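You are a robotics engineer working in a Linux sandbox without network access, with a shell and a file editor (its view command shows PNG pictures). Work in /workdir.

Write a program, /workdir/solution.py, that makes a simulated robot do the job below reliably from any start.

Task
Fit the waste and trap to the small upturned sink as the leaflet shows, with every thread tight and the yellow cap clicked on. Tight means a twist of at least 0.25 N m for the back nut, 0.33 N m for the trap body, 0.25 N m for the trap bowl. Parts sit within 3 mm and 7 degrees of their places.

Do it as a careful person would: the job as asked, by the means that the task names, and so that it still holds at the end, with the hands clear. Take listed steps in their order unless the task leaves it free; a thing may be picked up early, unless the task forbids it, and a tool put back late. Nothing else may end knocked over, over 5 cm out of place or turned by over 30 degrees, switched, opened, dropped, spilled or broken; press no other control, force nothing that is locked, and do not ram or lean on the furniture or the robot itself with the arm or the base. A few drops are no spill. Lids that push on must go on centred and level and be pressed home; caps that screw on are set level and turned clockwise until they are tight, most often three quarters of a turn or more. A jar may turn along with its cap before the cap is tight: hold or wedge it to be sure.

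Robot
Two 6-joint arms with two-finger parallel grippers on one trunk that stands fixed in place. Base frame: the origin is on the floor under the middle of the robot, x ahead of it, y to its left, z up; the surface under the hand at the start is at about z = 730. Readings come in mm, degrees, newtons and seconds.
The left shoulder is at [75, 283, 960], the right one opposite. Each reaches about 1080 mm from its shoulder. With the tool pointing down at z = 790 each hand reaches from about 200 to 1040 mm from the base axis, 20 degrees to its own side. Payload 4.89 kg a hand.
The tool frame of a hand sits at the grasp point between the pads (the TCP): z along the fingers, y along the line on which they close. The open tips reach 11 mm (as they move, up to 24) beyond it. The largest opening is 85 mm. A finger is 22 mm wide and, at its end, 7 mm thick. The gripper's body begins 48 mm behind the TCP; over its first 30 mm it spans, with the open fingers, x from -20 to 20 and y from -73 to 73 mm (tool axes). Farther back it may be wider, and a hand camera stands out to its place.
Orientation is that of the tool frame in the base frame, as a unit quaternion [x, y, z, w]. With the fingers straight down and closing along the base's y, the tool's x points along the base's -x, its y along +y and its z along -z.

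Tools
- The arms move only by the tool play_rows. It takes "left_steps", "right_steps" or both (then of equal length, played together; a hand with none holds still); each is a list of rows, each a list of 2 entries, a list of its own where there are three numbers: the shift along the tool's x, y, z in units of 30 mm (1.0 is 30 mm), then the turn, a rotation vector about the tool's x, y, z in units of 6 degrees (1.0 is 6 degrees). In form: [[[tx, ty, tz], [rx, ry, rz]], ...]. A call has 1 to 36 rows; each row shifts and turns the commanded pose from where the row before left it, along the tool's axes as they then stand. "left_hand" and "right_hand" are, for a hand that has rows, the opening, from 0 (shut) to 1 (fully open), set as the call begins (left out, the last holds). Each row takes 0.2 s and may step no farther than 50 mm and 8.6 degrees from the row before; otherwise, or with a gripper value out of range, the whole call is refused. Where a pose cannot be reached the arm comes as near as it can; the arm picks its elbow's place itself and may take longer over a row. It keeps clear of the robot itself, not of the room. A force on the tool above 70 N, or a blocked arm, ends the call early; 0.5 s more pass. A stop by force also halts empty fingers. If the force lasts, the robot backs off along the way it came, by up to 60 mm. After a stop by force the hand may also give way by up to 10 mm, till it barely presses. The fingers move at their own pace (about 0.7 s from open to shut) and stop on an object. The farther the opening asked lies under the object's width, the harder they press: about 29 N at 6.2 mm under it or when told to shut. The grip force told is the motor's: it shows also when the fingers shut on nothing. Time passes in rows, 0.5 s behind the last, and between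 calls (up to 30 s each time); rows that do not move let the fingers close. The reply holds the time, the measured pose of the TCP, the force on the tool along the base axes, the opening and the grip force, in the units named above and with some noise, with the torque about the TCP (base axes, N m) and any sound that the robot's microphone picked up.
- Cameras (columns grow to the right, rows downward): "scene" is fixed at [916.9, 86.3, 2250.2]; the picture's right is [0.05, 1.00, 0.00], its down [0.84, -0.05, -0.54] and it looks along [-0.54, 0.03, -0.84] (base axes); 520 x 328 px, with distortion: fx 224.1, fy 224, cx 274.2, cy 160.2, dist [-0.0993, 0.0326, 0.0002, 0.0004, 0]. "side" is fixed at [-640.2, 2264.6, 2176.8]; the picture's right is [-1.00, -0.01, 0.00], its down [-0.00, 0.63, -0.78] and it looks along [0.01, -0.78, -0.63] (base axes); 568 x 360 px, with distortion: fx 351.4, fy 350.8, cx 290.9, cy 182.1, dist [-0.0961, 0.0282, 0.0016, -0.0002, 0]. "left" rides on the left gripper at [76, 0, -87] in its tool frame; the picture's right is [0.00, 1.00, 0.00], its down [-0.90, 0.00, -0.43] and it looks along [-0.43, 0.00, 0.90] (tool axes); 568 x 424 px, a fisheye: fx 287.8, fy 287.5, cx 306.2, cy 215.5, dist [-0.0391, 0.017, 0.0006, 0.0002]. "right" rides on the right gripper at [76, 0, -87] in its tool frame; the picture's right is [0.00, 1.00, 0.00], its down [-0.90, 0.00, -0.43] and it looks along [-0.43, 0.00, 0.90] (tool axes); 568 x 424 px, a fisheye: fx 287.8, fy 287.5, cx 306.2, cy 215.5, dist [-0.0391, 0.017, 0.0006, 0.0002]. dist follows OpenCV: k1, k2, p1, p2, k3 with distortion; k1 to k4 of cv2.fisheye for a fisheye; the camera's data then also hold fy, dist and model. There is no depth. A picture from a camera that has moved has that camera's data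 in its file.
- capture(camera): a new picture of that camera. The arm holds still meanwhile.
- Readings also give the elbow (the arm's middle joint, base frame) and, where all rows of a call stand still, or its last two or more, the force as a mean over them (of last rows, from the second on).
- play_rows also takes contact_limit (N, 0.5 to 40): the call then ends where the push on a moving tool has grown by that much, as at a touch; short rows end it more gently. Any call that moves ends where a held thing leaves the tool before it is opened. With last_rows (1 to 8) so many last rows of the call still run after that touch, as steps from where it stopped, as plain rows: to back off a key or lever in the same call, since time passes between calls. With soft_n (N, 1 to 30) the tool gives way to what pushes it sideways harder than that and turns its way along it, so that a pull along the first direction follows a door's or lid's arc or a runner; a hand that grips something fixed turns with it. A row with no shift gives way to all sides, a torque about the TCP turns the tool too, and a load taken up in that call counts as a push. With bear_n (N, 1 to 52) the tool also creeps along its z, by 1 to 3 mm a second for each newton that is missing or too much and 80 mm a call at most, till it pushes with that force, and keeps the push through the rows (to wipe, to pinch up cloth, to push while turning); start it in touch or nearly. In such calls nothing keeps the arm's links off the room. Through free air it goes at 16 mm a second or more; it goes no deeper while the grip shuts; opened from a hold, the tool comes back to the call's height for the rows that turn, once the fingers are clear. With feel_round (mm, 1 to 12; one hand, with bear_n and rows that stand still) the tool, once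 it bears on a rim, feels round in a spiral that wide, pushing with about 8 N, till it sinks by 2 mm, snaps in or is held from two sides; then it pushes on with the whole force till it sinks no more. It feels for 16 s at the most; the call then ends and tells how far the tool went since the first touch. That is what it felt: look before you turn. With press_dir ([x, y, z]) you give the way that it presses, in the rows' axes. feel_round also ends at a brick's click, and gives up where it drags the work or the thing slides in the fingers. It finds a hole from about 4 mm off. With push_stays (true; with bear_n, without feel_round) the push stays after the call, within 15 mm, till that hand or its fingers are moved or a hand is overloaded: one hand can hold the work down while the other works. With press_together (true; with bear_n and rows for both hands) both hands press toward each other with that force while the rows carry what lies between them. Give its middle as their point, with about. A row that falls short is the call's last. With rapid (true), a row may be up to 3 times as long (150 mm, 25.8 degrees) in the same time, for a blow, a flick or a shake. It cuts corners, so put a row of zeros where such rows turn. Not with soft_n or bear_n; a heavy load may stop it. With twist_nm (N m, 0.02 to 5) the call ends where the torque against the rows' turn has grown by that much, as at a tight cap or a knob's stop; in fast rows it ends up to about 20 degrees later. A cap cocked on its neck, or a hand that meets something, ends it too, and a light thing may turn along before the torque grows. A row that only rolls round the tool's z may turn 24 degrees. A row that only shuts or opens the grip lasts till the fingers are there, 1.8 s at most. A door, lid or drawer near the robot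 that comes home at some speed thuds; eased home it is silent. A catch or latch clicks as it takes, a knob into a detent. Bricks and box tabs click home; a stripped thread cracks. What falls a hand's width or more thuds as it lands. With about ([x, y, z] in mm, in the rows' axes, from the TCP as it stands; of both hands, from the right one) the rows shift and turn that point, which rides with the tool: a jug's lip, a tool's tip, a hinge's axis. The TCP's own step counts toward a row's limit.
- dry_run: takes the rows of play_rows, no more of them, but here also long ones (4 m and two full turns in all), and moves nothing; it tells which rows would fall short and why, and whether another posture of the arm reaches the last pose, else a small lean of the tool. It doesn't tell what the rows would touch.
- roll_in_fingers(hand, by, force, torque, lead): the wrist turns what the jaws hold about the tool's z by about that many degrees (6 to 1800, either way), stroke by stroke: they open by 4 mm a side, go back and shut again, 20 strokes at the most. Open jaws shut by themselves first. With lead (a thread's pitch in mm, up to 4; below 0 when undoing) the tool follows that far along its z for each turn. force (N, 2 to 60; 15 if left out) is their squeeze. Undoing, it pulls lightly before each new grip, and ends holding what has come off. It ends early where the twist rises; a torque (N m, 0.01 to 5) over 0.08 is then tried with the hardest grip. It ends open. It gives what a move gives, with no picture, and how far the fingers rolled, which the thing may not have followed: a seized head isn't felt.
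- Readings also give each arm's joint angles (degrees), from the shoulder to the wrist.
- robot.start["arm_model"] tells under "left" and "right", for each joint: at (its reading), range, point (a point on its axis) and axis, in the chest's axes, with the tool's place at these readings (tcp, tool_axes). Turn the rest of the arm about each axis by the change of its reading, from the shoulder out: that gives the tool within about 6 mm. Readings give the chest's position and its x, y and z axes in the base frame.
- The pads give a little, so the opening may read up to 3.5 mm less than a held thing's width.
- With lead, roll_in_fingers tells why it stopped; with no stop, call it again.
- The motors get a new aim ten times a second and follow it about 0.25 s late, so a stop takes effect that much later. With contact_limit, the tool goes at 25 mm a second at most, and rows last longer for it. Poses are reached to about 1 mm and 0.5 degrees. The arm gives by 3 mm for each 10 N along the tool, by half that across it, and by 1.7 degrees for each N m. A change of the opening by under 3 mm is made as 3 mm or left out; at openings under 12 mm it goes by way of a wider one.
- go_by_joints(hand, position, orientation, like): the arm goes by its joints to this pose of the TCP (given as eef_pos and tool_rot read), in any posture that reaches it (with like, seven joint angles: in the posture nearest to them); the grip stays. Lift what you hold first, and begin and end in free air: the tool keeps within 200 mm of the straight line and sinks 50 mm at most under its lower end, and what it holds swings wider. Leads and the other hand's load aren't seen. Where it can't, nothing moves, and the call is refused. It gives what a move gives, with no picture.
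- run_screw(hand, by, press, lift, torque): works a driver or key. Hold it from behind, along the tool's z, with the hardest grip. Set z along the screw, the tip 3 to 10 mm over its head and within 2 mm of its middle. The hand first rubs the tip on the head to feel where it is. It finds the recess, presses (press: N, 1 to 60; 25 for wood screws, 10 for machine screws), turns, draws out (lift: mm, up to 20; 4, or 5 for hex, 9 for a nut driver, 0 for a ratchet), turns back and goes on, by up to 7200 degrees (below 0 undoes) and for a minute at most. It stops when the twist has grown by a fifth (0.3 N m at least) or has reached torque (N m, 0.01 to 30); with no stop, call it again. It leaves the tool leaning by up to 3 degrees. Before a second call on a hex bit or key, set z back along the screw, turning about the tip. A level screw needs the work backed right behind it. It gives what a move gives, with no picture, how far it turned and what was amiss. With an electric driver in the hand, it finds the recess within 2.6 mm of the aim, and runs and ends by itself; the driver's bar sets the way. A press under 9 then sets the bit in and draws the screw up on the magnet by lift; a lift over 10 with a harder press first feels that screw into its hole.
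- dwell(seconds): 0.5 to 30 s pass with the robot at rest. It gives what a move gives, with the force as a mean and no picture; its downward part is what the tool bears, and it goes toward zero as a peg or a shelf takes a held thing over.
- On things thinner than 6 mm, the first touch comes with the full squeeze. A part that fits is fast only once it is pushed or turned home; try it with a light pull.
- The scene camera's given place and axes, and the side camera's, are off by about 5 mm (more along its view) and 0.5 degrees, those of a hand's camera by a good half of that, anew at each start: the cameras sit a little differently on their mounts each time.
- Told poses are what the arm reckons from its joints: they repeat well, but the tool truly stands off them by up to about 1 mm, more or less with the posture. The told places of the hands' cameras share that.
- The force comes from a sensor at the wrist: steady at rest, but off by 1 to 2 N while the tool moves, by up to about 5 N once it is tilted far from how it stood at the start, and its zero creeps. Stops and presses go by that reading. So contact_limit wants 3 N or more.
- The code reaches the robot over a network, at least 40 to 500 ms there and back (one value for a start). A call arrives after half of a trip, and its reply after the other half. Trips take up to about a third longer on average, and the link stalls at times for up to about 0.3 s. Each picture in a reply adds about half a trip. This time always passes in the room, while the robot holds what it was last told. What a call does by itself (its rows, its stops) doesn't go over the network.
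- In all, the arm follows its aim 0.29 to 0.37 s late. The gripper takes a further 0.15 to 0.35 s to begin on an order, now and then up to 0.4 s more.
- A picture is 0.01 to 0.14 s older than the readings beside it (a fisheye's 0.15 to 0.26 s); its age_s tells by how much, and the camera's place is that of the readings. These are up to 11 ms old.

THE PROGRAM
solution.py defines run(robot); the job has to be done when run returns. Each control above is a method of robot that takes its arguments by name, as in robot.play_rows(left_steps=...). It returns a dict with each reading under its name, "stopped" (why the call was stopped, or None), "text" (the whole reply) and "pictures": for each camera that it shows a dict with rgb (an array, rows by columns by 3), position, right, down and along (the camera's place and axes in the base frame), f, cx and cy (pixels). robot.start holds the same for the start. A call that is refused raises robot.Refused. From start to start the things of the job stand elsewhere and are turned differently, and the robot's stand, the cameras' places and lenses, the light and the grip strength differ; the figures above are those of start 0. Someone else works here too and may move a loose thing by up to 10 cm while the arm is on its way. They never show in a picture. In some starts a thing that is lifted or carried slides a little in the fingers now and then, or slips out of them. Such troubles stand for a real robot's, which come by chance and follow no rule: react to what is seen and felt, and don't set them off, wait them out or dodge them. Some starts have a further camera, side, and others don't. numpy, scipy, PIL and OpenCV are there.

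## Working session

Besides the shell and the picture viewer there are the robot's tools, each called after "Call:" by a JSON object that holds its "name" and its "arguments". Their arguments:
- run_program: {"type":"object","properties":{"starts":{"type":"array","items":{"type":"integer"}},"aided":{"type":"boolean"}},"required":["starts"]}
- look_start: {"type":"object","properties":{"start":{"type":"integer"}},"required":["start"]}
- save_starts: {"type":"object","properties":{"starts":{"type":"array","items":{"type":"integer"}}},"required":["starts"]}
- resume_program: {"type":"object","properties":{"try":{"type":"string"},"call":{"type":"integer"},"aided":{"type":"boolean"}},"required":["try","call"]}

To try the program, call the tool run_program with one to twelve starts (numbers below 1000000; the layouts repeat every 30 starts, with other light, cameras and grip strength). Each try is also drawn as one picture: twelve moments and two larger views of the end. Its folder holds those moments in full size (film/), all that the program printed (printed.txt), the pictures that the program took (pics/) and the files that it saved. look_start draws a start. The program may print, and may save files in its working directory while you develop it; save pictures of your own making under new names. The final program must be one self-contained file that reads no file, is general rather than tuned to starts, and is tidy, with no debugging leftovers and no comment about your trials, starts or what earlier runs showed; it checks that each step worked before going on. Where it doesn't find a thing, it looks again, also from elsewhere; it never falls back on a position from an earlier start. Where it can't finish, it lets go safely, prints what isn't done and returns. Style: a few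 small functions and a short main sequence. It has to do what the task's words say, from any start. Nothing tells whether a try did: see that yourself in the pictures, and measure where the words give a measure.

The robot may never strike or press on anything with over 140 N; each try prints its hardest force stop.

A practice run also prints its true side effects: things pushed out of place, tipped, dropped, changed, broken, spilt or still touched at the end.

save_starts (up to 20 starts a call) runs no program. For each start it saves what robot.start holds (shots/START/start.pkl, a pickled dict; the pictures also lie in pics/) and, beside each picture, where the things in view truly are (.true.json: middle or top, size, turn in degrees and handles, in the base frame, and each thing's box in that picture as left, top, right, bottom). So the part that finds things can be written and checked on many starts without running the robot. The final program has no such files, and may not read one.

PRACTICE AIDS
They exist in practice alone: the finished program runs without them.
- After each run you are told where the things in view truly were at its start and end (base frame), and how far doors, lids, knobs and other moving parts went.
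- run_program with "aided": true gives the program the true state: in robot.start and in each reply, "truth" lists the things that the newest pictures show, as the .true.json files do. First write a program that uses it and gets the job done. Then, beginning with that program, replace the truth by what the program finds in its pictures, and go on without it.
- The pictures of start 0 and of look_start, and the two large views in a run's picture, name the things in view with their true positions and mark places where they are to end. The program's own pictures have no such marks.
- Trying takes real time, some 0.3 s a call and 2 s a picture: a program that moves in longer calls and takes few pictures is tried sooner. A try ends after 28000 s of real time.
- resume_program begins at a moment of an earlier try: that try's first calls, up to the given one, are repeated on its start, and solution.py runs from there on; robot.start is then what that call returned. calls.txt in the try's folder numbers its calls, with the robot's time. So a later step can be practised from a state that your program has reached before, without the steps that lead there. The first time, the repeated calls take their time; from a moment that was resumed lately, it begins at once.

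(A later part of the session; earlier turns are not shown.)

Call:
{"name": "run_program", "arguments": {"starts": [11,3,5,8]}}

```text
start 11: the program ran to its end; ended at 54 s after 45 calls; force stops 0; side effects: none; picture: runs/010_start11/film.png
truly, at the start (base frame, mm): rubber washer middle [320.0, 70.0, 751.0], turned -90.0 degrees; overflow collar middle [431.0, 70.0, 751.0], turned 0.0 degrees; rubber washer middle [320.0, 155.0, 751.0], turned -90.0 degrees; tail seal middle [567.0, 50.0, 745.0], turned 115.0 degrees; dip tube middle [552.0, -394.0, 775.0], turned 59.0 degrees; trap seal middle [520.0, -300.0, 751.0], turned -90.0 degrees; back nut middle [447.0, 163.0, 747.0], turned 38.0 degrees; trap body middle [320.0, -340.0, 773.0], turned -90.0 degrees; trap bowl middle [428.0, -466.0, 754.0], turned 8.0 degrees; blanking cap middle [393.0, -368.0, 749.0], turned -65.0 degrees; small upturned sink middle [420.0, -115.0, 811.0], turned -90.0 degrees; wooden parts board middle [420.0, -115.0, 742.0], turned -90.0 degrees; waste leaflet middle [714.0, -139.0, 863.0], turned -87.0 degrees
truly, at the end (base frame, mm): rubber washer middle [320.0, 70.0, 751.0], turned -90.0 degrees; overflow collar middle [431.0, 70.0, 751.0], turned 0.0 degrees; rubber washer middle [320.0, 155.0, 751.0], turned -90.0 degrees; tail seal middle [567.0, 50.0, 745.0], turned 115.0 degrees; dip tube middle [552.0, -394.0, 775.0], turned 59.0 degrees; trap seal middle [520.0, -300.0, 751.0], turned -90.0 degrees; back nut middle [447.0, 163.0, 747.0], turned 38.0 degrees; trap body middle [320.0, -340.0, 773.0], turned -90.0 degrees; trap bowl middle [428.0, -466.0, 754.0], turned 8.0 degrees; blanking cap middle [393.0, -368.0, 749.0], turned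 -65.0 degrees; small upturned sink middle [420.0, -115.0, 811.0], turned -90.0 degrees; wooden parts board middle [420.0, -115.0, 742.0], turned -90.0 degrees; waste leaflet middle [714.0, -139.0, 863.0], turned -87.0 degrees
02 0.12 0.01] 85.3
slow 29.5 [-0.3  0.1 -0.9] [0.   0.11 0.11] [-0.2  0.1  0.2] [-0.01 -0.01  0.02] 85.3
slow 30.8 [-0.2 -0.4 -1.3] [0.   0.11 0.11] [ 0.3 -0.2  1.1] [0.04 0.03 0.  ] 85.3
slow 32.1 [-0.4 -0.3 -0.9] [0.   0.11 0.11] [0.9 0.9 0.6] [-0.13  0.15  0.  ] 85.3
w60 33.6 [-0.4 -0.3 -0.9] [0.   0.11 0.11] [0.9 0.8 0.4] [-0.12  0.14  0.  ] 60.3
w57 35.1 [-0.4 -0.3 -0.8] [0.   0.11 0.11] [1.  1.  0.6] [-0.14  0.15 -0.01] 57.2
w56 36.0 [-0.4 -0.3 -0.8] [0.   0.11 0.11] [0.7 0.9 0.2] [-0.14  0.11  0.  ] 57.2
w55 37.5 [-0.4 -0.3 -0.8] [0.   0.11 0.11] [0.9 0.6 0.6] [-0.1   0.14  0.  ] 54.3
w54 38.4 [-0.4 -0.3 -0.8] [0.   0.11 0.11] [1.  0.9 0.2] [-0.13  0.15  0.  ] 54.3
w50 39.6 [-0.4 -0.3 -0.8] [0.   0.11 0.11] [0.8 1.1 0.4] [-0.17  0.14  0.  ] 50.4
w56 40.9 [-0.4 -0.3 -0.8] [0.   0.11 0.11] [0.9 1.  0.4] [-0.15  0.14  0.  ] 56.4
w56 41.8 [-0.4 -0.3 -0.8] [0.   0.11 0.11] [0.8 0.5 0.2] [-0.09  0.13 -0.01] 56.4
w30 43.1 [-0.4 -0.3 -0.8] [0.   0.11 0.11] [0.9 1.  0.5] [-0.14  0.13 -0.01] 30.4
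w27 44.6 [-0.4 -0.3 -0.8] [0.   0.11 0.11] [0.9 0.7 0.5] [-0.12  0.15  0.  ] 27.3
w10 46.1 [-0.4 -0.3 -0.8] [0.   0.11 0.11] [1.1 0.9 0.6] [-0.14  0.16  0.  ] 10.4
w0 47.4 [-0.4 -0.3 -0.8] [0.   0.11 0.11] [0.8 0.8 0.4] [-0.12  0.13  0.  ] 0.0
w85 49.3 [-0.4 -0.3 -0.8] [0.   0.11 0.11] [0.9 0.7 0.2] [-0.12  0.14  0.  ] 84.8
tilt30 50.9 [-0.7 -0.1 -1. ] [-0.33 -0.02 -0.09] [-1.  -0.4  0.7] [ 0.01 -0.08  0.06] 84.8
tilt60 52.5 [-0.1 -0.3 -0.3] [-0.06 -0.1   0.1 ] [-0.5 -0.9  1.2] [0.01 0.15 0.23] 84.8
tilt90 54.0 [-0.7 -0.5 -0.5] [-0.32  0.32  0.  ] [-0.2 -1.   2.5] [-0.1   0.41  0.26] 84.8
{'stopped': None, 'text': 'left hand would fall short: row 1 (row 1: joint 3 at its end (1 is at the shoulder); short by 284.0 mm and 0.0 degrees; no clear posture reaches the last pose from here)', 'left hand would fall short': 'row 1 (row 1: joint 3 at its end (1 is at the shoulder); short by 284.0 mm and 0.0 degrees; no clear posture reaches the last pose from here)', 'pictures': {}}
{'stopped': None, 'text': 'every row is in reach', 'every row is in reach': '', 'pictures': {}}
{'stopped': None, 'text': 'left hand would fall short: row 1 (row 1: joint 6 at its end (1 is at the shoulder); short by 0.0 mm and 64.0 degrees; another posture of the arm reaches the last pose)', 'left hand would fall short': 'row 1 (row 1: joint 6 at its end (1 is at the shoulder); short by 0.0 mm and 64.0 degrees; another posture of the arm reaches the last pose)', 'pictures': {}}
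['Refused', 'start']

start 3: the program ran to its end; ended at 57 s after 45 calls; force stops 0; side effects: none; picture: runs/010_start3/film.png
truly, at the start (base frame, mm): rubber washer middle [470.0, 120.0, 751.0], turned -90.0 degrees; overflow collar middle [591.0, 138.0, 751.0], turned -88.0 degrees; rubber washer middle [470.0, 205.0, 751.0], turned -90.0 degrees; tail seal middle [661.0, 114.0, 745.0], turned 43.0 degrees; dip tube middle [752.0, -140.0, 754.0], turned -20.0 degrees; trap seal middle [670.0, -250.0, 751.0], turned -90.0 degrees; back nut middle [633.0, 251.0, 747.0], turned 26.0 degrees; trap body middle [457.0, -271.0, 767.0], turned -180.0 degrees; trap bowl middle [571.0, -371.0, 764.0], turned 11.0 degrees; blanking cap middle [637.0, -384.0, 749.0], turned -8.0 degrees; small upturned sink middle [570.0, -65.0, 811.0], turned -90.0 degrees; wooden parts board middle [570.0, -65.0, 742.0], turned -90.0 degrees; waste leaflet middle [876.0, -148.0, 863.0], turned -94.0 degrees
truly, at the end (base frame, mm): rubber washer middle [470.0, 120.0, 751.0], turned -90.0 degrees; overflow collar middle [591.0, 138.0, 751.0], turned -88.0 degrees; rubber washer middle [470.0, 205.0, 751.0], turned -90.0 degrees; tail seal middle [661.0, 114.0, 745.0], turned 43.0 degrees; dip tube middle [752.0, -140.0, 754.0], turned -20.0 degrees; trap seal middle [670.0, -250.0, 751.0], turned -90.0 degrees; back nut middle [633.0, 251.0, 747.0], turned 26.0 degrees; trap body middle [457.0, -271.0, 767.0], turned -180.0 degrees; trap bowl middle [571.0, -371.0, 764.0], turned 11.0 degrees; blanking cap middle [637.0, -384.0, 749.0], turned -8.0 degrees; small upturned sink middle [570.0, -65.0, 811.0], turned -90.0 degrees; wooden parts board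 middle [570.0, -65.0, 742.0], turned -90.0 degrees; waste leaflet middle [876.0, -148.0, 863.0], turned -94.0 degrees
 [ 0.11 -0.    0.  ] [0.2 0.2 0.1] [-0.03  0.02  0.01] 85.0
slow 32.7 [-0.3  0.3 -1.2] [ 0.11 -0.    0.  ] [0.4 0.  0.6] [0.   0.06 0.01] 85.0
slow 34.0 [ 0.   0.1 -1.1] [ 0.11 -0.    0.  ] [0.5 0.3 0.5] [-0.04  0.07  0.01] 85.0
w60 35.6 [ 0.   0.1 -1.1] [ 0.11 -0.    0.  ] [0.5 0.3 0.4] [-0.05  0.07  0.01] 60.5
w57 37.2 [ 0.   0.1 -1.1] [ 0.11 -0.    0.  ] [0.4 0.4 0.3] [-0.06  0.05  0.  ] 57.3
w56 38.2 [ 0.   0.1 -1.1] [ 0.11 -0.    0.  ] [0.5 0.4 0.4] [-0.06  0.06  0.01] 57.3
w55 39.8 [ 0.   0.1 -1.1] [ 0.11 -0.    0.  ] [0.6 0.2 0.3] [-0.02  0.08  0.02] 54.2
w54 40.8 [ 0.   0.1 -1.1] [ 0.11 -0.    0.  ] [0.5 0.2 0.6] [-0.02  0.06  0.01] 54.2
w50 42.1 [ 0.   0.1 -1.1] [ 0.11 -0.    0.  ] [0.5 0.2 0.3] [-0.03  0.06  0.01] 49.9
w56 43.5 [ 0.   0.1 -1.1] [ 0.11 -0.    0.  ] [0.4 0.1 0.5] [-0.02  0.05  0.01] 56.6
w56 44.4 [ 0.   0.1 -1.1] [ 0.11 -0.    0.  ] [0.6 0.2 0.3] [-0.02  0.07  0.01] 56.6
w30 46.2 [ 0.   0.1 -1.1] [ 0.11 -0.    0.  ] [0.5 0.2 0.7] [-0.04  0.06  0.01] 30.0
w27 47.8 [ 0.   0.1 -1.1] [ 0.11 -0.    0.  ] [0.6 0.3 0.6] [-0.04  0.08  0.02] 27.3
w10 49.1 [ 0.   0.1 -1.1] [ 0.11 -0.    0.  ] [0.3 0.2 0.4] [-0.03  0.03  0.01] 10.1
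w0 50.5 [ 0.   0.1 -1.1] [ 0.11 -0.    0.  ] [0.5 0.3 0.5] [-0.04  0.06  0.02] 0.0
w85 52.5 [ 0.   0.1 -1.1] [ 0.11 -0.    0.  ] [0.5 0.4 0.5] [-0.05  0.05  0.01] 85.0
tilt30 54.0 [-0.9  0.1 -1.3] [ 0.03 -0.13 -0.11] [-0.2  0.4 -0.5] [-0.03 -0.09 -0.05] 85.0
tilt60 55.6 [-0.7  0.2 -0.4] [-0.06 -0.    0.1 ] [-0.7  0.8 -0.5] [-0.05 -0.17 -0.11] 85.0
tilt90 57.1 [-0.7  0.2 -1.1] [ 0.16  0.24 -0.  ] [-1.4  1.2  0. ] [-0.01 -0.07 -0.17] 85.0
{'stopped': None, 'text': 'left hand would fall short: row 1 (row 1: joint 3 at its end (1 is at the shoulder); short by 284.0 mm and 0.0 degrees; no clear posture reaches the last pose from here)', 'left hand would fall short': 'row 1 (row 1: joint 3 at its end (1 is at the shoulder); short by 284.0 mm and 0.0 degrees; no clear posture reaches the last pose from here)', 'pictures': {}}
{'stopped': None, 'text': 'every row is in reach', 'every row is in reach': '', 'pictures': {}}
{'stopped': None, 'text': 'left hand would fall short: row 1 (row 1: joint 6 at its end (1 is at the shoulder); short by 0.0 mm and 64.0 degrees; another posture of the arm reaches the last pose)', 'left hand would fall short': 'row 1 (row 1: joint 6 at its end (1 is at the shoulder); short by 0.0 mm and 64.0 degrees; another posture of the arm reaches the last pose)', 'pictures': {}}
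['Refused', 'start']

start 5: the program ran to its end; ended at 60 s after 45 calls; force stops 0; side effects: none; picture: runs/010_start5/film.png
truly, at the start (base frame, mm): rubber washer middle [420.0, 170.0, 751.0], turned -90.0 degrees; overflow collar middle [531.0, 170.0, 751.0], turned 0.0 degrees; rubber washer middle [420.0, 255.0, 751.0], turned -90.0 degrees; tail seal middle [652.0, 171.0, 745.0], turned -56.0 degrees; dip tube middle [667.0, -293.0, 775.0], turned 40.0 degrees; trap seal middle [620.0, -200.0, 751.0], turned -90.0 degrees; back nut middle [533.0, 312.0, 745.0], turned -14.0 degrees; trap body middle [437.0, -367.0, 760.0], turned 4.0 degrees; trap bowl middle [626.0, -369.0, 754.0], turned 129.0 degrees; blanking cap middle [534.0, -259.0, 749.0], turned 96.0 degrees; small upturned sink middle [520.0, -15.0, 811.0], turned -90.0 degrees; wooden parts board middle [520.0, -15.0, 742.0], turned -90.0 degrees
truly, at the end (base frame, mm): rubber washer middle [420.0, 170.0, 751.0], turned -90.0 degrees; overflow collar middle [531.0, 170.0, 751.0], turned 0.0 degrees; rubber washer middle [420.0, 255.0, 751.0], turned -90.0 degrees; tail seal middle [652.0, 171.0, 745.0], turned -56.0 degrees; dip tube middle [667.0, -293.0, 775.0], turned 40.0 degrees; trap seal middle [620.0, -200.0, 751.0], turned -90.0 degrees; back nut middle [533.0, 312.0, 745.0], turned -14.0 degrees; trap body middle [437.0, -367.0, 760.0], turned 4.0 degrees; trap bowl middle [626.0, -369.0, 754.0], turned 129.0 degrees; blanking cap middle [534.0, -259.0, 749.0], turned 96.0 degrees; small upturned sink middle [520.0, -15.0, 811.0], turned -90.0 degrees; wooden parts board middle [520.0, -15.0, 742.0], turned -90.0 degrees; waste leaflet middle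 [815.0, 27.0, 863.0], turned -88.0 degrees
 [ 0.11  0.11 -0.23] [-0.4  0.3  0.3] [-0.04 -0.06  0.01] 85.1
slow 34.2 [-0.6 -0.2 -0.6] [ 0.11  0.11 -0.23] [-0.2  0.3  1.1] [-0.03 -0.03  0.02] 85.1
slow 35.6 [-0.3 -0.3 -0.2] [ 0.11  0.11 -0.23] [0.6 0.3 0.6] [-0.05  0.08  0.01] 85.1
w60 37.2 [-0.3 -0.3 -0.2] [ 0.11  0.11 -0.23] [0.5 0.3 0.6] [-0.05  0.06  0.02] 60.4
w57 38.9 [-0.4 -0.3 -0.2] [ 0.11  0.11 -0.23] [0.4 0.1 0.6] [-0.02  0.06  0.02] 57.2
w56 39.9 [-0.3 -0.3 -0.2] [ 0.11  0.11 -0.23] [0.3 0.2 0.5] [-0.02  0.04  0.01] 57.2
w55 41.5 [-0.3 -0.3 -0.2] [ 0.11  0.11 -0.23] [0.3 0.4 0.7] [-0.07  0.04  0.01] 54.3
w54 42.5 [-0.4 -0.3 -0.2] [ 0.11  0.11 -0.23] [0.4 0.3 0.4] [-0.05  0.05  0.01] 54.3
w50 43.7 [-0.4 -0.3 -0.2] [ 0.11  0.11 -0.23] [0.4 0.3 0.7] [-0.04  0.06  0.02] 50.4
w56 45.1 [-0.4 -0.3 -0.2] [ 0.11  0.11 -0.23] [0.3 0.5 0.5] [-0.08  0.05  0.02] 56.4
w56 46.1 [-0.3 -0.3 -0.2] [ 0.11  0.11 -0.23] [0.4 0.1 0.8] [-0.03  0.06  0.01] 56.4
w30 47.5 [-0.3 -0.3 -0.2] [ 0.11  0.11 -0.23] [0.3 0.1 0.5] [-0.02  0.04  0.02] 30.4
w27 49.2 [-0.4 -0.3 -0.2] [ 0.11  0.11 -0.23] [0.4 0.2 0.5] [-0.04  0.06  0.02] 27.2
w10 50.6 [-0.4 -0.3 -0.2] [ 0.11  0.11 -0.23] [0.1 0.3 0.5] [-0.05  0.02  0.02] 10.4
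w0 52.0 [-0.3 -0.3 -0.2] [ 0.11  0.11 -0.23] [0.5 0.1 0.5] [-0.02  0.07  0.01] 0.0
w85 54.0 [-0.4 -0.3 -0.2] [ 0.11  0.11 -0.23] [0.3 0.4 0.5] [-0.06  0.05  0.02] 85.1
tilt30 55.6 [-0.5 -0.2  0.7] [-0.28 -0.13  0.16] [ 0.  -1.   1.7] [0.1  0.09 0.08] 85.1
tilt60 57.2 [-0.3  0.4  0.2] [-0.16 -0.1   0.04] [ 0.3 -2.   2.7] [0.15 0.31 0.28] 85.1
tilt90 59.1 [-0.5 -0.4 -0.1] [-0.08 -0.   -0.08] [ 1.8 -2.3  2.4] [0.04 0.26 0.33] 85.1
{'stopped': None, 'text': 'left hand would fall short: row 1 (row 1: joint 3 at its end (1 is at the shoulder); short by 284.0 mm and 0.0 degrees; no clear posture reaches the last pose from here)', 'left hand would fall short': 'row 1 (row 1: joint 3 at its end (1 is at the shoulder); short by 284.0 mm and 0.0 degrees; no clear posture reaches the last pose from here)', 'pictures': {}}
{'stopped': None, 'text': 'every row is in reach', 'every row is in reach': '', 'pictures': {}}
{'stopped': None, 'text': 'left hand would fall short: row 1 (row 1: joint 6 at its end (1 is at the shoulder); short by 0.0 mm and 64.0 degrees; another posture of the arm reaches the last pose)', 'left hand would fall short': 'row 1 (row 1: joint 6 at its end (1 is at the shoulder); short by 0.0 mm and 64.0 degrees; another posture of the arm reaches the last pose)', 'pictures': {}}
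['Refused', 'start']

start 8: the program ran to its end; ended at 64 s after 45 calls; force stops 0; side effects: none; picture: runs/010_start8/film.png
truly, at the start (base frame, mm): rubber washer middle [520.0, 220.0, 751.0], turned -90.0 degrees; overflow collar middle [625.0, 265.0, 751.0], turned 164.0 degrees; rubber washer middle [520.0, 305.0, 751.0], turned -90.0 degrees; tail seal middle [739.0, 224.0, 745.0], turned -113.0 degrees; dip tube middle [710.0, -275.0, 775.0], turned -23.0 degrees; trap seal middle [720.0, -150.0, 751.0], turned -90.0 degrees; back nut middle [639.0, 358.0, 746.0], turned -176.0 degrees; trap body middle [455.0, -257.0, 763.0], turned 69.0 degrees; trap bowl middle [650.0, -284.0, 764.0], turned 2.0 degrees; blanking cap middle [655.0, -205.0, 749.0], turned -103.0 degrees; small upturned sink middle [620.0, 35.0, 811.0], turned -90.0 degrees; wooden parts board middle [620.0, 35.0, 742.0], turned -90.0 degrees
truly, at the end (base frame, mm): rubber washer middle [520.0, 220.0, 751.0], turned -90.0 degrees; overflow collar middle [625.0, 265.0, 751.0], turned 164.0 degrees; rubber washer middle [520.0, 305.0, 751.0], turned -90.0 degrees; tail seal middle [739.0, 224.0, 745.0], turned -113.0 degrees; dip tube middle [710.0, -275.0, 775.0], turned -23.0 degrees; trap seal middle [720.0, -150.0, 751.0], turned -90.0 degrees; back nut middle [639.0, 358.0, 746.0], turned -176.0 degrees; trap body middle [455.0, -257.0, 763.0], turned 69.0 degrees; trap bowl middle [650.0, -284.0, 764.0], turned 2.0 degrees; blanking cap middle [655.0, -205.0, 749.0], turned -103.0 degrees; small upturned sink middle [620.0, 35.0, 811.0], turned -90.0 degrees; wooden parts board middle [620.0, 35.0, 742.0], turned -90.0 degrees
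01  0.02  0.  ] 85.1
slow 36.5 [-0.5 -0.  -1.7] [ 0.11 -0.   -0.23] [-0.8 -1.   0.9] [ 0.15 -0.11  0.01] 85.1
slow 38.1 [-0.2 -0.1 -1.7] [ 0.11 -0.   -0.23] [-0.3 -0.5  1.1] [ 0.08 -0.06  0.  ] 85.1
w60 39.8 [-0.3 -0.1 -1.8] [ 0.11 -0.   -0.23] [-0.2 -0.4  0.9] [ 0.06 -0.02 -0.01] 60.5
w57 41.5 [-0.3  0.6 -1.9] [ 0.11 -0.   -0.23] [-0.7 -0.8  0.5] [ 0.12 -0.1  -0.01] 57.2
w56 42.6 [-0.3  0.6 -1.9] [ 0.11 -0.   -0.23] [-0.5 -0.9  0.4] [ 0.13 -0.07 -0.01] 57.2
w55 44.4 [-0.3  0.6 -1.9] [ 0.11 -0.   -0.23] [-0.6 -0.7  0.4] [ 0.1  -0.09 -0.01] 54.4
w54 45.5 [-0.3  0.6 -1.9] [ 0.11 -0.   -0.23] [-0.5 -0.8  0.5] [ 0.11 -0.08 -0.01] 54.4
w50 47.0 [-0.3  0.6 -1.9] [ 0.11 -0.   -0.23] [-0.4 -0.9  0.4] [ 0.13 -0.06  0.  ] 50.4
w56 48.5 [-0.3  0.6 -1.9] [ 0.11 -0.   -0.23] [-0.5 -0.8  0.4] [ 0.12 -0.08 -0.01] 56.3
w56 49.5 [-0.3  0.6 -1.9] [ 0.11 -0.   -0.23] [-0.5 -0.7  0.2] [ 0.11 -0.07 -0.01] 56.3
w30 51.2 [-0.3  0.6 -1.9] [ 0.11 -0.   -0.23] [-0.5 -0.9  0.6] [ 0.13 -0.08 -0.01] 30.4
w27 53.0 [-0.3  0.6 -1.9] [ 0.11 -0.   -0.23] [-0.5 -0.8  0.2] [ 0.11 -0.08 -0.01] 27.2
w10 54.5 [-0.3  0.6 -1.9] [ 0.11 -0.   -0.23] [-0.6 -0.7  0.4] [ 0.1  -0.1  -0.01] 10.4
w0 56.0 [-0.3  0.6 -1.9] [ 0.11 -0.   -0.23] [-0.4 -1.   0.2] [ 0.14 -0.06 -0.01] 0.0
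w85 57.9 [-0.3  0.6 -1.9] [ 0.11 -0.   -0.23] [-0.4 -0.7  0.4] [ 0.1  -0.06 -0.01] 85.1
tilt30 59.5 [-0.7  0.9 -1.8] [-0.16 -0.02 -0.28] [ 0.  -0.7  0.1] [0.09 0.01 0.05] 85.1
tilt60 61.2 [-0.4  0.1 -1.6] [ 0.06 -0.   -0.1 ] [-1.  -2.1  0.6] [0.14 0.01 0.25] 85.1
tilt90 62.9 [-0.4 -0.1 -2.1] [-0.   -0.   -0.16] [-1.6 -2.   2. ] [0.02 0.28 0.27] 85.1
{'stopped': None, 'text': 'left hand would fall short: row 1 (row 1: joint 3 at its end (1 is at the shoulder); short by 284.0 mm and 0.0 degrees; no clear posture reaches the last pose from here)', 'left hand would fall short': 'row 1 (row 1: joint 3 at its end (1 is at the shoulder); short by 284.0 mm and 0.0 degrees; no clear posture reaches the last pose from here)', 'pictures': {}}
{'stopped': None, 'text': 'every row is in reach', 'every row is in reach': '', 'pictures': {}}
{'stopped': None, 'text': 'left hand would fall short: row 1 (row 1: joint 6 at its end (1 is at the shoulder); short by 0.0 mm and 64.0 degrees; another posture of the arm reaches the last pose)', 'left hand would fall short': 'row 1 (row 1: joint 6 at its end (1 is at the shoulder); short by 0.0 mm and 64.0 degrees; another posture of the arm reaches the last pose)', 'pictures': {}}
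['Refused', 'start']
```

```bash
cd /workdir; ls runs; cat runs/010*/printed.txt | cut -c1-900;  cat runs/011*/printed.txt | head -30
```

```text
002_start1
004_start7
005_start9
006_start11
007_start11
008_start11
009_start11
010_start11
010_start3
010_start5
010_start8
big 1.5 [-0.1  0.2 -0.2] [-0.11  0.    0.  ] [ 0.5 -0.2  0.8] [0.   0.08 0.01] 85.3
 st 2.4 [-0.1  0.1 -0.1] [0. 0. 0.] [0.5 0.1 0.7] [-0.03  0.06  0.02] 85.3
 st 3.7 [-0.1  0.1 -0.1] [0. 0. 0.] [ 0.7 -0.3  0.5] [0.02 0.1  0.02] 85.3
tiny 4.6 [-0.23  0.23 -0.74] [0. 0. 0.] [ 0.6 -0.2  0.7] [0.01 0.08 0.01] 85.3
tiny 5.5 [-0.63 -0.13 -0.  ] [0. 0. 0.] [ 0.6 -0.2  0.3] [0.02 0.09 0.01] 85.3
tiny 6.4 [-0.43 -0.28 -0.6 ] [0. 0. 0.] [0.5 0.4 0.2] [-0.09  0.07  0.02] 85.3
tiny 7.3 [-0.47 -0.46 -0.54] [0. 0. 0.] [ 0.2  0.1 -0.1] [-0.04  0.04  0.01] 85.3
tiny 8.2 [-0.24  0.56 -0.49] [0. 0. 0.] [1.2 0.4 0.1] [-0.06  0.19  0.  ] 85.3
tiny 9.2 [ 0.49 -0.09 -0.08] [0. 0. 0.] [1.2 0.1 0.3] [-0.01  0.21  0.01] 85.3
tiny 10.1 [0.28 0.06 0.15] [0. 0. 0.] [ 1.  -0.2  0.4] [0.05 0.18 0.01] 85.3
tiny 11.0 [-0.19  0.03  0.1 ] [0. 0. 0.] [ 1.  -0.4  0.1] [0.05 0.17 0.02] 85.3
mid 13.9 [-0.14  0.24  0.34] [0.   0.16 0.21] [0.  1.1 0.4] [-0.16  0.01 -0.01] 85.3
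 st 14.8 [-0.14  0.24  0.24] [0.   0.16 0.13] [-0.1  0.9  0.5] [-0.14 -0.01 -0.01] 85.3
mid 18.3 [ 0.21 -0.61 -0.52] [-0.25 -0.07 -0.15] [0.7 0.1 0.9] [-0.02  0.12  0.01] 85.3
 st 19.2 [ 0.21 -0.51 -0.52] [-0.25 -0.07 -0.04] [0.9 0.2 0.8] [-0.04  0.16  0.01] 85.3
mid 20.3 [-0.13 -0.33 -0.29] [-0.03 -0.11  0.08] [ 0.5 -0.1  0.3] [ 0.01  0.1  -0.01] 85.3
 st 21.2 [ 0.17 -0.33 -0.79] [0.03 0.11 0.08] [0.3 0.3 0.3] [-0.04  0.05  0.01] 85.3
mid 22.3 [ 0.05  0.08 -0.66] [ 0.2  -0.16 -0.06] [ 0.6  1.  -0.3] [-0.13  0.08  0.01] 85.3
 st 23.2 [-0.15 -0.12 -0.56] [ 0.09 -0.14  0.05] [ 0.4  0.8 -0.2] [-0.11  0.07  0.  ] 85.3
mid 24.4 [ 0.16 -0.46 -0.84] [-0.19  0.17  0.1 ] [ 0.7 -0.8  0.2] [0.12 0.11 0.  ] 85.3
 st 25.3 [-0.14 -0.66 -0.64] [0.06 0.22 0.1 ] [0.7 0.  0. ] [0.01 0.11 0.01] 85.3
slow 28.2 [-0.3  0.1 -1. ] [0.   0.11 0.11] [ 0.7 -0.2  0.7] [0.02 0.12 0.01] 85.3
slow 29.5 [-0.3  0.1 -0.9] [0.   0.11 0.11] [-0.2  0.1  0.2] [-0.01 -0.01  0.02] 85.3
slow 30.8 [-0.2 -0.4 -1.3] [0.   0.11 0.11] [ 0.3 -0.2  1.1] [0.04 0.03 0.  ] 85.3
slow 32.1 [-0.4 -0.3 -0.9] [0.   0.11 0.11] [0.9 0.9 0.6] [-0.13  0.15  0.  ] 85.3
w60 33.6 [-0.4 -0.3 -0.9] [0.   0.11 0.11] [0.9 0.8 0.4] [-0.12  0.14  0.  ] 60.3
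w57 35.1 [-0.4 -0.3 -0.8] [0.   0.11 0.11] [1.  1.  0.6] [-0.14  0.15 -0.01] 57.2
w56 36.0 [-0.4 -0.3 -0.8] [0.   0.11 0.11] [0.7 0.9 0.2] [-0.14  0.11  0.  ] 57.2
w55 37.5 [-0.4 -0.3 -0.8] [0.   0.11 0.11] [0.9 0.6 0.6] [-0.1   0.14  0.  ] 54.3
w54 38.4 [-0.4 -0.3 -0.8] [0.   0.11 0.11] [1.  0.9 0.2] [-0.13  0.15  0.  ] 54.3
w50 39.6 [-0.4 -0.3 -0.8] [0.   0.11 0.11] [0.8 1.1 0.4] [-0.17  0.14  0.  ] 50.4
w56 40.9 [-0.4 -0.3 -0.8] [0.   0.11 0.11] [0.9 1.  0.4] [-0.15  0.14  0.  ] 56.4
w56 41.8 [-0.4 -0.3 -0.8] [0.   0.11 0.11] [0.8 0.5 0.2] [-0.09  0.13 -0.01] 56.4
w30 43.1 [-0.4 -0.3 -0.8] [0.   0.11 0.11] [0.9 1.  0.5] [-0.14  0.13 -0.01] 30.4
w27 44.6 [-0.4 -0.3 -0.8] [0.   0.11 0.11] [0.9 0.7 0.5] [-0.12  0.15  0.  ] 27.3
w10 46.1 [-0.4 -0.3 -0.8] [0.   0.11 0.11] [1.1 0.9 0.6] [-0.14  0.16  0.  ] 10.4
w0 47.4 [-0.4 -0.3 -0.8] [0.   0.11 0.11] [0.8 0.8 0.4] [-0.12  0.13  0.  ] 0.0
w85 49.3 [-0.4 -0.3 -0.8] [0.   0.11 0.11] [0.9 0.7 0.2] [-0.12  0.14  0.  ] 84.8
tilt30 50.9 [-0.7 -0.1 -1. ] [-0.33 -0.02 -0.09] [-1.  -0.4  0.7] [ 0.01 -0.08  0.06] 84.8
tilt60 52.5 [-0.1 -0.3 -0.3] [-0.06 -0.1   0.1 ] [-0.5 -0.9  1.2] [0.01 0.15 0.23] 84.8
tilt90 54.0 [-0.7 -0.5 -0.5] [-0.32  0.32  0.  ] [-0.2 -1.   2.5] [-0.1   0.41  0.26] 84.8
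{'stopped': None, 'text': 'left hand would fall short: row 1 (row 1: joint 3 at its end (1 is at the shoulder); short by 284.0 mm and 0.0 degrees; no clear posture reaches the last pose from here)', 'left hand would fall short': 'row 1 (row 1: joint 3 at its end (1 is at the shoulder); short by 284.0 mm and 0.0 degrees; no clear posture reaches the last pose from here)', 'pictures': {}}
{'stopped': None, 'text': 'every row is in reach', 'every row is in reach': '', 'pictures': {}}
{'stopped': None, 'text': 'left hand would fall short: row 1 (row 1: joint 6 at its end (1 is at the shoulder); short by 0.0 mm and 64.0 degrees; another posture of the arm reaches the last pose)', 'left hand would fall short': 'row 1 (row 1: joint 6 at its end (1 is at the shoulder); short by 0.0 mm and 64.0 degrees; another posture of the arm reaches the last pose)', 'pictures': {}}
['Refused', 'start']
big 2.2 [-0.5 -0.2 -0.8] [ 0.23 -0.23  0.  ] [0.8 0.2 0.1] [-0.02  0.12  0.01] 85.0
 st 3.1 [-0.3 -0.1 -1. ] [ 0.11 -0.11  0.  ] [0.6 0.1 0.2] [0.01 0.1  0.01] 85.0
 st 4.5 [-0.3 -0.1 -1. ] [ 0.11 -0.11  0.  ] [ 0.7  0.3 -0.2] [-0.01  0.11  0.01] 85.0
tiny 5.4 [-0.33  0.13 -0.44] [ 0.11 -0.11  0.  ] [ 0.4  0.  -0.4] [0.01 0.07 0.  ] 85.0
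tiny 6.4 [-0.43  0.67 -0.8 ] [ 0.11 -0.11  0.  ] [ 0.7  0.3 -0.6] [-0.04  0.11  0.01] 85.0
tiny 7.3 [-0.23  0.52 -0.3 ] [ 0.11 -0.11  0.  ] [ 0.  -0.1 -0.4] [ 0.02  0.   -0.01] 85.0
tiny 8.3 [-0.27  0.14 -0.14] [ 0.11 -0.11  0.  ] [ 0.3  0.3 -0.3] [-0.03  0.04  0.  ] 85.0
tiny 9.2 [-0.04 -0.04 -0.79] [ 0.11 -0.11  0.  ] [ 0.6  0.4 -0.1] [-0.05  0.08  0.  ] 85.0
tiny 10.2 [-0.61  0.31 -0.58] [ 0.11 -0.11  0.  ] [ 0.4  0.2 -0.1] [-0.01  0.06  0.  ] 85.0
tiny 11.2 [-0.72  0.36 -0.45] [ 0.11 -0.11  0.  ] [ 0.3  0.5 -0.3] [-0.06  0.03 -0.01] 85.0
tiny 12.2 [-0.39  0.13 -0.5 ] [ 0.11 -0.11  0.  ] [0.1 0.  0.2] [0.01 0.01 0.  ] 85.0
mid 15.1 [-0.54  0.84 -0.26] [0.   0.   0.13] [ 0.1 -0.4  0.4] [0.06 0.   0.01] 85.0
 st 16.1 [-0.64  0.94 -0.26] [0.   0.   0.05] [-0.1 -0.4  0.2] [ 0.07 -0.03  0.01] 85.0
mid 19.7 [-0.19  0.59 -0.42] [ 0.21 -0.15  0.07] [ 0.3 -0.1 -0.2] [ 0.04  0.05 -0.01] 85.0
 st 20.7 [-0.39  0.59 -0.42] [ 0.3  -0.29 -0.04] [ 0.4  0.  -0.3] [0.02 0.05 0.01] 85.0
mid 21.8 [-0.13  0.57 -0.89] [ 0.11 -0.03 -0.03] [ 0.   0.3 -0.4] [-0.04  0.   -0.02] 85.0
 st 22.8 [-0.03  0.67 -0.89] [ 0.14  0.08 -0.03] [ 0.1  0.2 -0.3] [-0.03  0.    0.  ] 85.0
mid 23.9 [-0.15  0.08 -1.26] [ 0.34 -0.08  0.05] [ 0.6  0.3 -0.5] [-0.02  0.1  -0.01] 85.0
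 st 24.9 [-0.05  0.08 -1.06] [0.25 0.06 0.05] [ 0.6  0.8 -0.5] [-0.1   0.09 -0.01] 85.0
mid 26.0 [-0.34 -0.16 -1.34] [-0.17 -0.19  0.21] [0.8 0.  0.1] [ 0.01  0.1  -0.01] 85.0
 st 27.0 [-0.34 -0.16 -1.14] [0.  0.  0.1] [ 0.3 -0.1 -0.6] [ 0.03  0.05 -0.01] 85.0
slow 30.0 [-0.4 -0.5 -1.2] [ 0.11 -0.    0.  ] [0.5 0.3 0.5] [-0.05  0.07  0.01] 85.0
slow 31.3 [-0.2  0.3 -0.9] [ 0.11 -0.    0.  ] [0.2 0.2 0.1] [-0.03  0.02  0.01] 85.0
slow 32.7 [-0.3  0.3 -1.2] [ 0.11 -0.    0.  ] [0.4 0.  0.6] [0.   0.06 0.01] 85.0
slow 34.0 [ 0.   0.1 -1.1] [ 0.11 -0.    0.  ] [0.5 0.3 0.5] [-0.04  0.07  0.01] 85.0
w60 35.6 [ 0.   0.1 -1.1] [ 0.11 -0.    0.  ] [0.5 0.3 0.4] [-0.05  0.07  0.01] 60.5
w57 37.2 [ 0.   0.1 -1.1] [ 0.11 -0.    0.  ] [0.4 0.4 0.3] [-0.06  0.05  0.  ] 57.3
w56 38.2 [ 0.   0.1 -1.1] [ 0.11 -0.    0.  ] [0.5 0.4 0.4] [-0.06  0.06  0.01] 57.3
w55 39.8 [ 0.   0.1 -1.1] [ 0.11 -0.    0.  ] [0.6 0.2 0.3] [-0.02  0.08  0.02] 54.2
w54 40.8 [ 0.   0.1 -1.1] [ 0.11 -0.    0.  ] [0.5 0.2 0.6] [-0.02  0.06  0.01] 54.2
w50 42.1 [ 0.   0.1 -1.1] [ 0.11 -0.    0.  ] [0.5 0.2 0.3] [-0.03  0.06  0.01] 49.9
w56 43.5 [ 0.   0.1 -1.1] [ 0.11 -0.    0.  ] [0.4 0.1 0.5] [-0.02  0.05  0.01] 56.6
w56 44.4 [ 0.   0.1 -1.1] [ 0.11 -0.    0.  ] [0.6 0.2 0.3] [-0.02  0.07  0.01] 56.6
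w30 46.2 [ 0.   0.1 -1.1] [ 0.11 -0.    0.  ] [0.5 0.2 0.7] [-0.04  0.06  0.01] 30.0
w27 47.8 [ 0.   0.1 -1.1] [ 0.11 -0.    0.  ] [0.6 0.3 0.6] [-0.04  0.08  0.02] 27.3
w10 49.1 [ 0.   0.1 -1.1] [ 0.11 -0.    0.  ] [0.3 0.2 0.4] [-0.03  0.03  0.01] 10.1
w0 50.5 [ 0.   0.1 -1.1] [ 0.11 -0.    0.  ] [0.5 0.3 0.5] [-0.04  0.06  0.02] 0.0
w85 52.5 [ 0.   0.1 -1.1] [ 0.11 -0.    0.  ] [0.5 0.4 0.5] [-0.05  0.05  0.01] 85.0
tilt30 54.0 [-0.9  0.1 -1.3] [ 0.03 -0.13 -0.11] [-0.2  0.4 -0.5] [-0.03 -0.09 -0.05] 85.0
tilt60 55.6 [-0.7  0.2 -0.4] [-0.06 -0.    0.1 ] [-0.7  0.8 -0.5] [-0.05 -0.17 -0.11] 85.0
tilt90 57.1 [-0.7  0.2 -1.1] [ 0.16  0.24 -0.  ] [-1.4  1.2  0. ] [-0.01 -0.07 -0.17] 85.0
{'stopped': None, 'text': 'left hand would fall short: row 1 (row 1: joint 3 at its end (1 is at the shoulder); short by 284.0 mm and 0.0 degrees; no clear posture reaches the last pose from here)', 'left hand would fall short': 'row 1 (row 1: joint 3 at its end (1 is at the shoulder); short by 284.0 mm and 0.0 degrees; no clear posture reaches the last pose from here)', 'pictures': {}}
{'stopped': None, 'text': 'every row is in reach', 'every row is in reach': '', 'pictures': {}}
{'stopped': None, 'text': 'left hand would fall short: row 1 (row 1: joint 6 at its end (1 is at the shoulder); short by 0.0 mm and 64.0 degrees; another posture of the arm reaches the last pose)', 'left hand would fall short': 'row 1 (row 1: joint 6 at its end (1 is at the shoulder); short by 0.0 mm and 64.0 degrees; another posture of the arm reaches the last pose)', 'pictures': {}}
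['Refused', 'start']
big 2.4 [-0.3 -0.4  0.5] [ 0.11 -0.11  0.  ] [-0.2  0.7  0.5] [-0.1  -0.02  0.01] 85.1
 st 3.6 [-0.3 -0.2  0.7] [-0.11  0.    0.  ] [0.2 0.5 0.6] [-0.07  0.02  0.01] 85.1
 st 5.0 [-0.3 -0.2  0.7] [-0.11  0.    0.  ] [0.  0.7 0.5] [-0.1   0.01  0.01] 85.1
tiny 6.0 [-0.43 -0.07  0.06] [-0.11  0.    0.  ] [-0.1  0.6  0.4] [-0.09  0.    0.01] 85.1
tiny 7.0 [ 0.07 -0.03  0.5 ] [-0.11  0.    0.  ] [0.1 1.  0.3] [-0.14  0.02  0.01] 85.1
tiny 8.0 [-0.23 -0.68  0.1 ] [-0.11  0.    0.  ] [-0.1  0.6  0.7] [-0.09 -0.01  0.01] 85.1
tiny 9.0 [-0.37  0.34  0.26] [-0.11 -0.11  0.  ] [0.2 0.6 1. ] [-0.07  0.04  0.02] 85.1
tiny 10.0 [-0.44 -0.04  0.21] [-0.11  0.    0.  ] [0.2 0.4 0.9] [-0.04  0.02  0.02] 85.1
tiny 11.0 [-0.41  0.11  0.92] [-0.11  0.    0.  ] [0.4 0.7 1.1] [-0.09  0.05  0.01] 85.1
tiny 12.0 [-0.12 -0.54 -0.15] [-0.11  0.    0.  ] [-0.4  0.5  0.7] [-0.07 -0.06  0.02] 85.1
tiny 13.0 [ 0.01 -0.17  0.6 ] [-0.11  0.    0.  ] [0.  0.1 0.9] [-0.03  0.    0.  ] 85.1
mid 16.0 [-0.24 -0.26  0.44] [-0.08 -0.08 -0.04] [0.  0.  0.6] [0.   0.   0.01] 85.1
 st 17.0 [-0.34 -0.36  0.34] [-0.   -0.16 -0.12] [0.1 0.1 0.8] [-0.02  0.01  0.01] 85.1
mid 20.6 [-0.29 -0.21  0.48] [-0.13 -0.09  0.07] [0.1 0.5 0.6] [-0.06  0.    0.  ] 85.1
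 st 21.8 [-0.29 -0.21  0.48] [-0.13 -0.09  0.18] [0.  0.5 0.5] [-0.06 -0.01  0.  ] 85.1
mid 22.9 [-0.63 -0.13 -0.09] [-0.29 -0.15  0.08] [0.1 0.1 0.5] [-0.01  0.   -0.01] 85.1
 st 23.9 [-0.63 -0.13  0.01] [-0.14 -0.08  0.08] [-0.4  0.1  0.4] [-0.01 -0.06 -0.01] 85.1
mid 25.1 [-0.55  0.18 -0.26] [-0.19 -0.31 -0.06] [-0.2  0.5  0.7] [-0.05 -0.01 -0.01] 85.1
 st 26.2 [-0.35  0.28 -0.26] [-0.27 -0.17 -0.17] [-0.2  0.4  0.8] [-0.05 -0.01 -0.02] 85.1
mid 27.4 [-0.94 -0.26  0.06] [-0.03 -0.11  0.1 ] [0.  0.6 0.5] [-0.08 -0.01 -0.02] 85.1
 st 28.4 [-0.64 -0.46 -0.14] [-0.03 -0.11  0.1 ] [0.  0.5 0.2] [-0.06  0.   -0.01] 85.1
slow 31.4 [-0.9 -0.1 -0.4] [ 0.11  0.11 -0.23] [-0.3  0.   0.6] [ 0.   -0.04  0.03] 85.1
slow 32.8 [-0.7 -0.1  0.1] [ 0.11  0.11 -0.23] [-0.4  0.3  0.3] [-0.04 -0.06  0.01] 85.1
slow 34.2 [-0.6 -0.2 -0.6] [ 0.11  0.11 -0.23] [-0.2  0.3  1.1] [-0.03 -0.03  0.02] 85.1
slow 35.6 [-0.3 -0.3 -0.2] [ 0.11  0.11 -0.23] [0.6 0.3 0.6] [-0.05  0.08  0.01] 85.1
w60 37.2 [-0.3 -0.3 -0.2] [ 0.11  0.11 -0.23] [0.5 0.3 0.6] [-0.05  0.06  0.02] 60.4
w57 38.9 [-0.4 -0.3 -0.2] [ 0.11  0.11 -0.23] [0.4 0.1 0.6] [-0.02  0.06  0.02] 57.2
w56 39.9 [-0.3 -0.3 -0.2] [ 0.11  0.11 -0.23] [0.3 0.2 0.5] [-0.02  0.04  0.01] 57.2
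w55 41.5 [-0.3 -0.3 -0.2] [ 0.11  0.11 -0.23] [0.3 0.4 0.7] [-0.07  0.04  0.01] 54.3
w54 42.5 [-0.4 -0.3 -0.2] [ 0.11  0.11 -0.23] [0.4 0.3 0.4] [-0.05  0.05  0.01] 54.3
w50 43.7 [-0.4 -0.3 -0.2] [ 0.11  0.11 -0.23] [0.4 0.3 0.7] [-0.04  0.06  0.02] 50.4
w56 45.1 [-0.4 -0.3 -0.2] [ 0.11  0.11 -0.23] [0.3 0.5 0.5] [-0.08  0.05  0.02] 56.4
w56 46.1 [-0.3 -0.3 -0.2] [ 0.11  0.11 -0.23] [0.4 0.1 0.8] [-0.03  0.06  0.01] 56.4
w30 47.5 [-0.3 -0.3 -0.2] [ 0.11  0.11 -0.23] [0.3 0.1 0.5] [-0.02  0.04  0.02] 30.4
w27 49.2 [-0.4 -0.3 -0.2] [ 0.11  0.11 -0.23] [0.4 0.2 0.5] [-0.04  0.06  0.02] 27.2
w10 50.6 [-0.4 -0.3 -0.2] [ 0.11  0.11 -0.23] [0.1 0.3 0.5] [-0.05  0.02  0.02] 10.4
w0 52.0 [-0.3 -0.3 -0.2] [ 0.11  0.11 -0.23] [0.5 0.1 0.5] [-0.02  0.07  0.01] 0.0
w85 54.0 [-0.4 -0.3 -0.2] [ 0.11  0.11 -0.23] [0.3 0.4 0.5] [-0.06  0.05  0.02] 85.1
tilt30 55.6 [-0.5 -0.2  0.7] [-0.28 -0.13  0.16] [ 0.  -1.   1.7] [0.1  0.09 0.08] 85.1
tilt60 57.2 [-0.3  0.4  0.2] [-0.16 -0.1   0.04] [ 0.3 -2.   2.7] [0.15 0.31 0.28] 85.1
tilt90 59.1 [-0.5 -0.4 -0.1] [-0.08 -0.   -0.08] [ 1.8 -2.3  2.4] [0.04 0.26 0.33] 85.1
{'stopped': None, 'text': 'left hand would fall short: row 1 (row 1: joint 3 at its end (1 is at the shoulder); short by 284.0 mm and 0.0 degrees; no clear posture reaches the last pose from here)', 'left hand would fall short': 'row 1 (row 1: joint 3 at its end (1 is at the shoulder); short by 284.0 mm and 0.0 degrees; no clear posture reaches the last pose from here)', 'pictures': {}}
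{'stopped': None, 'text': 'every row is in reach', 'every row is in reach': '', 'pictures': {}}
{'stopped': None, 'text': 'left hand would fall short: row 1 (row 1: joint 6 at its end (1 is at the shoulder); short by 0.0 mm and 64.0 degrees; another posture of the arm reaches the last pose)', 'left hand would fall short': 'row 1 (row 1: joint 6 at its end (1 is at the shoulder); short by 0.0 mm and 64.0 degrees; another posture of the arm reaches the last pose)', 'pictures': {}}
['Refused', 'start']
big 2.9 [-0.7  0.6 -1.4] [ 0.23 -0.11  0.  ] [-0.1 -1.   1. ] [ 0.13 -0.01 -0.02] 85.1
 st 4.0 [-0.4  1.  -1.3] [ 0.   -0.11 -0.11] [ 0.  -0.8  1. ] [ 0.11  0.   -0.01] 85.1
 st 5.4 [-0.4  1.  -1.3] [ 0.   -0.11 -0.11] [ 0.1 -0.7  0.8] [ 0.11  0.02 -0.01] 85.1
tiny 6.5 [-0.33  0.03 -1.24] [ 0.   -0.11 -0.11] [ 0.  -0.8  0.2] [ 0.12  0.   -0.02] 85.1
tiny 7.6 [-0.43  0.67 -1.6 ] [ 0.   -0.11 -0.11] [-0.1 -0.6  0.2] [ 0.09  0.   -0.01] 85.1
tiny 8.7 [-0.73 -0.18 -0.9 ] [ 0.   -0.11 -0.11] [ 0.3 -0.4  0.2] [ 0.07  0.04 -0.02] 85.1
tiny 9.8 [-0.27  0.64 -1.14] [ 0.   -0.11 -0.11] [0.  0.1 0. ] [ 0.    0.   -0.01] 85.1
tiny 10.9 [-0.34  0.86 -0.79] [ 0.   -0.11 -0.11] [-0.3 -0.7  0.3] [ 0.11 -0.04  0.  ] 85.1
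tiny 12.0 [-0.41  0.41 -1.28] [ 0.   -0.11 -0.11] [0.  0.2 0.1] [-0.01  0.01  0.  ] 85.1
tiny 13.1 [ 0.28  0.16 -1.25] [ 0.   -0.11 -0.11] [ 0.  -0.4 -0.5] [0.07 0.   0.  ] 85.1
tiny 14.1 [-0.09  0.83 -1.7 ] [ 0.   -0.11 -0.11] [-0.5 -0.6 -0.3] [ 0.08 -0.06  0.  ] 85.1
mid 17.2 [-0.14  0.54 -0.96] [0.   0.   0.05] [-0.9  0.   1. ] [-0.01 -0.13  0.  ] 85.1
 st 18.3 [-0.04  0.64 -0.96] [ 0.    0.   -0.04] [-1.  0.  1.] [-0.01 -0.14  0.  ] 85.1
mid 22.0 [-0.09  0.29 -1.02] [ 0.07 -0.25 -0.15] [-1.3  0.1  0.7] [ 0.01 -0.19  0.  ] 85.1
 st 23.1 [-0.09  0.39 -1.02] [ 0.07 -0.25 -0.15] [-1.   0.   0.6] [ 0.02 -0.15  0.  ] 85.1
mid 24.4 [-0.23  0.67 -1.59] [-0.08  0.14  0.08] [-0.5 -0.6  0.2] [ 0.08 -0.07 -0.01] 85.1
 st 25.5 [-0.13  0.67 -1.79] [0.07 0.22 0.19] [-0.3 -0.6  0.2] [ 0.08 -0.04 -0.02] 85.1
mid 26.8 [-0.15  0.78 -1.96] [ 0.04 -0.36 -0.06] [-1.6 -0.3  0.3] [ 0.04 -0.24 -0.02] 85.1
 st 27.9 [-0.35  0.78 -1.56] [-0.08 -0.34 -0.06] [-1.6  0.2  0.8] [-0.02 -0.23 -0.02] 85.1
mid 29.1 [-0.44  0.34 -2.44] [-0.17 -0.19 -0.01] [-0.2 -0.6  0.8] [ 0.1  -0.04 -0.03] 85.1
 st 30.2 [-0.74  0.14 -1.94] [ 0.11 -0.03 -0.01] [-0.4 -0.7  1. ] [ 0.1  -0.06 -0.01] 85.1
slow 33.6 [ 0.  -0.1 -1.8] [ 0.11 -0.   -0.23] [-1.1  0.2  0.7] [-0.03 -0.17 -0.01] 85.1
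slow 35.1 [ 0.  -0.1 -1.6] [ 0.11 -0.11 -0.23] [0.1 0.1 1.2] [-0.01  0.02  0.  ] 85.1
slow 36.5 [-0.5 -0.  -1.7] [ 0.11 -0.   -0.23] [-0.8 -1.   0.9] [ 0.15 -0.11  0.01] 85.1
slow 38.1 [-0.2 -0.1 -1.7] [ 0.11 -0.   -0.23] [-0.3 -0.5  1.1] [ 0.08 -0.06  0.  ] 85.1
w60 39.8 [-0.3 -0.1 -1.8] [ 0.11 -0.   -0.23] [-0.2 -0.4  0.9] [ 0.06 -0.02 -0.01] 60.5
w57 41.5 [-0.3  0.6 -1.9] [ 0.11 -0.   -0.23] [-0.7 -0.8  0.5] [ 0.12 -0.1  -0.01] 57.2
w56 42.6 [-0.3  0.6 -1.9] [ 0.11 -0.   -0.23] [-0.5 -0.9  0.4] [ 0.13 -0.07 -0.01] 57.2
w55 44.4 [-0.3  0.6 -1.9] [ 0.11 -0.   -0.23] [-0.6 -0.7  0.4] [ 0.1  -0.09 -0.01] 54.4
w54 45.5 [-0.3  0.6 -1.9] [ 0.11 -0.   -0.23] [-0.5 -0.8  0.5] [ 0.11 -0.08 -0.01] 54.4
w50 47.0 [-0.3  0.6 -1.9] [ 0.11 -0.   -0.23] [-0.4 -0.9  0.4] [ 0.13 -0.06  0.  ] 50.4
w56 48.5 [-0.3  0.6 -1.9] [ 0.11 -0.   -0.23] [-0.5 -0.8  0.4] [ 0.12 -0.08 -0.01] 56.3
w56 49.5 [-0.3  0.6 -1.9] [ 0.11 -0.   -0.23] [-0.5 -0.7  0.2] [ 0.11 -0.07 -0.01] 56.3
w30 51.2 [-0.3  0.6 -1.9] [ 0.11 -0.   -0.23] [-0.5 -0.9  0.6] [ 0.13 -0.08 -0.01] 30.4
w27 53.0 [-0.3  0.6 -1.9] [ 0.11 -0.   -0.23] [-0.5 -0.8  0.2] [ 0.11 -0.08 -0.01] 27.2
w10 54.5 [-0.3  0.6 -1.9] [ 0.11 -0.   -0.23] [-0.6 -0.7  0.4] [ 0.1  -0.1  -0.01] 10.4
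w0 56.0 [-0.3  0.6 -1.9] [ 0.11 -0.   -0.23] [-0.4 -1.   0.2] [ 0.14 -0.06 -0.01] 0.0
w85 57.9 [-0.3  0.6 -1.9] [ 0.11 -0.   -0.23] [-0.4 -0.7  0.4] [ 0.1  -0.06 -0.01] 85.1
tilt30 59.5 [-0.7  0.9 -1.8] [-0.16 -0.02 -0.28] [ 0.  -0.7  0.1] [0.09 0.01 0.05] 85.1
tilt60 61.2 [-0.4  0.1 -1.6] [ 0.06 -0.   -0.1 ] [-1.  -2.1  0.6] [0.14 0.01 0.25] 85.1
tilt90 62.9 [-0.4 -0.1 -2.1] [-0.   -0.   -0.16] [-1.6 -2.   2. ] [0.02 0.28 0.27] 85.1
{'stopped': None, 'text': 'left hand would fall short: row 1 (row 1: joint 3 at its end (1 is at the shoulder); short by 284.0 mm and 0.0 degrees; no clear posture reaches the last pose from here)', 'left hand would fall short': 'row 1 (row 1: joint 3 at its end (1 is at the shoulder); short by 284.0 mm and 0.0 degrees; no clear posture reaches the last pose from here)', 'pictures': {}}
{'stopped': None, 'text': 'every row is in reach', 'every row is in reach': '', 'pictures': {}}
{'stopped': None, 'text': 'left hand would fall short: row 1 (row 1: joint 6 at its end (1 is at the shoulder); short by 0.0 mm and 64.0 degrees; another posture of the arm reaches the last pose)', 'left hand would fall short': 'row 1 (row 1: joint 6 at its end (1 is at the shoulder); short by 0.0 mm and 64.0 degrees; another posture of the arm reaches the last pose)', 'pictures': {}}
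['Refused', 'start']cat: 'runs/011*/printed.txt': No such file or directory
```

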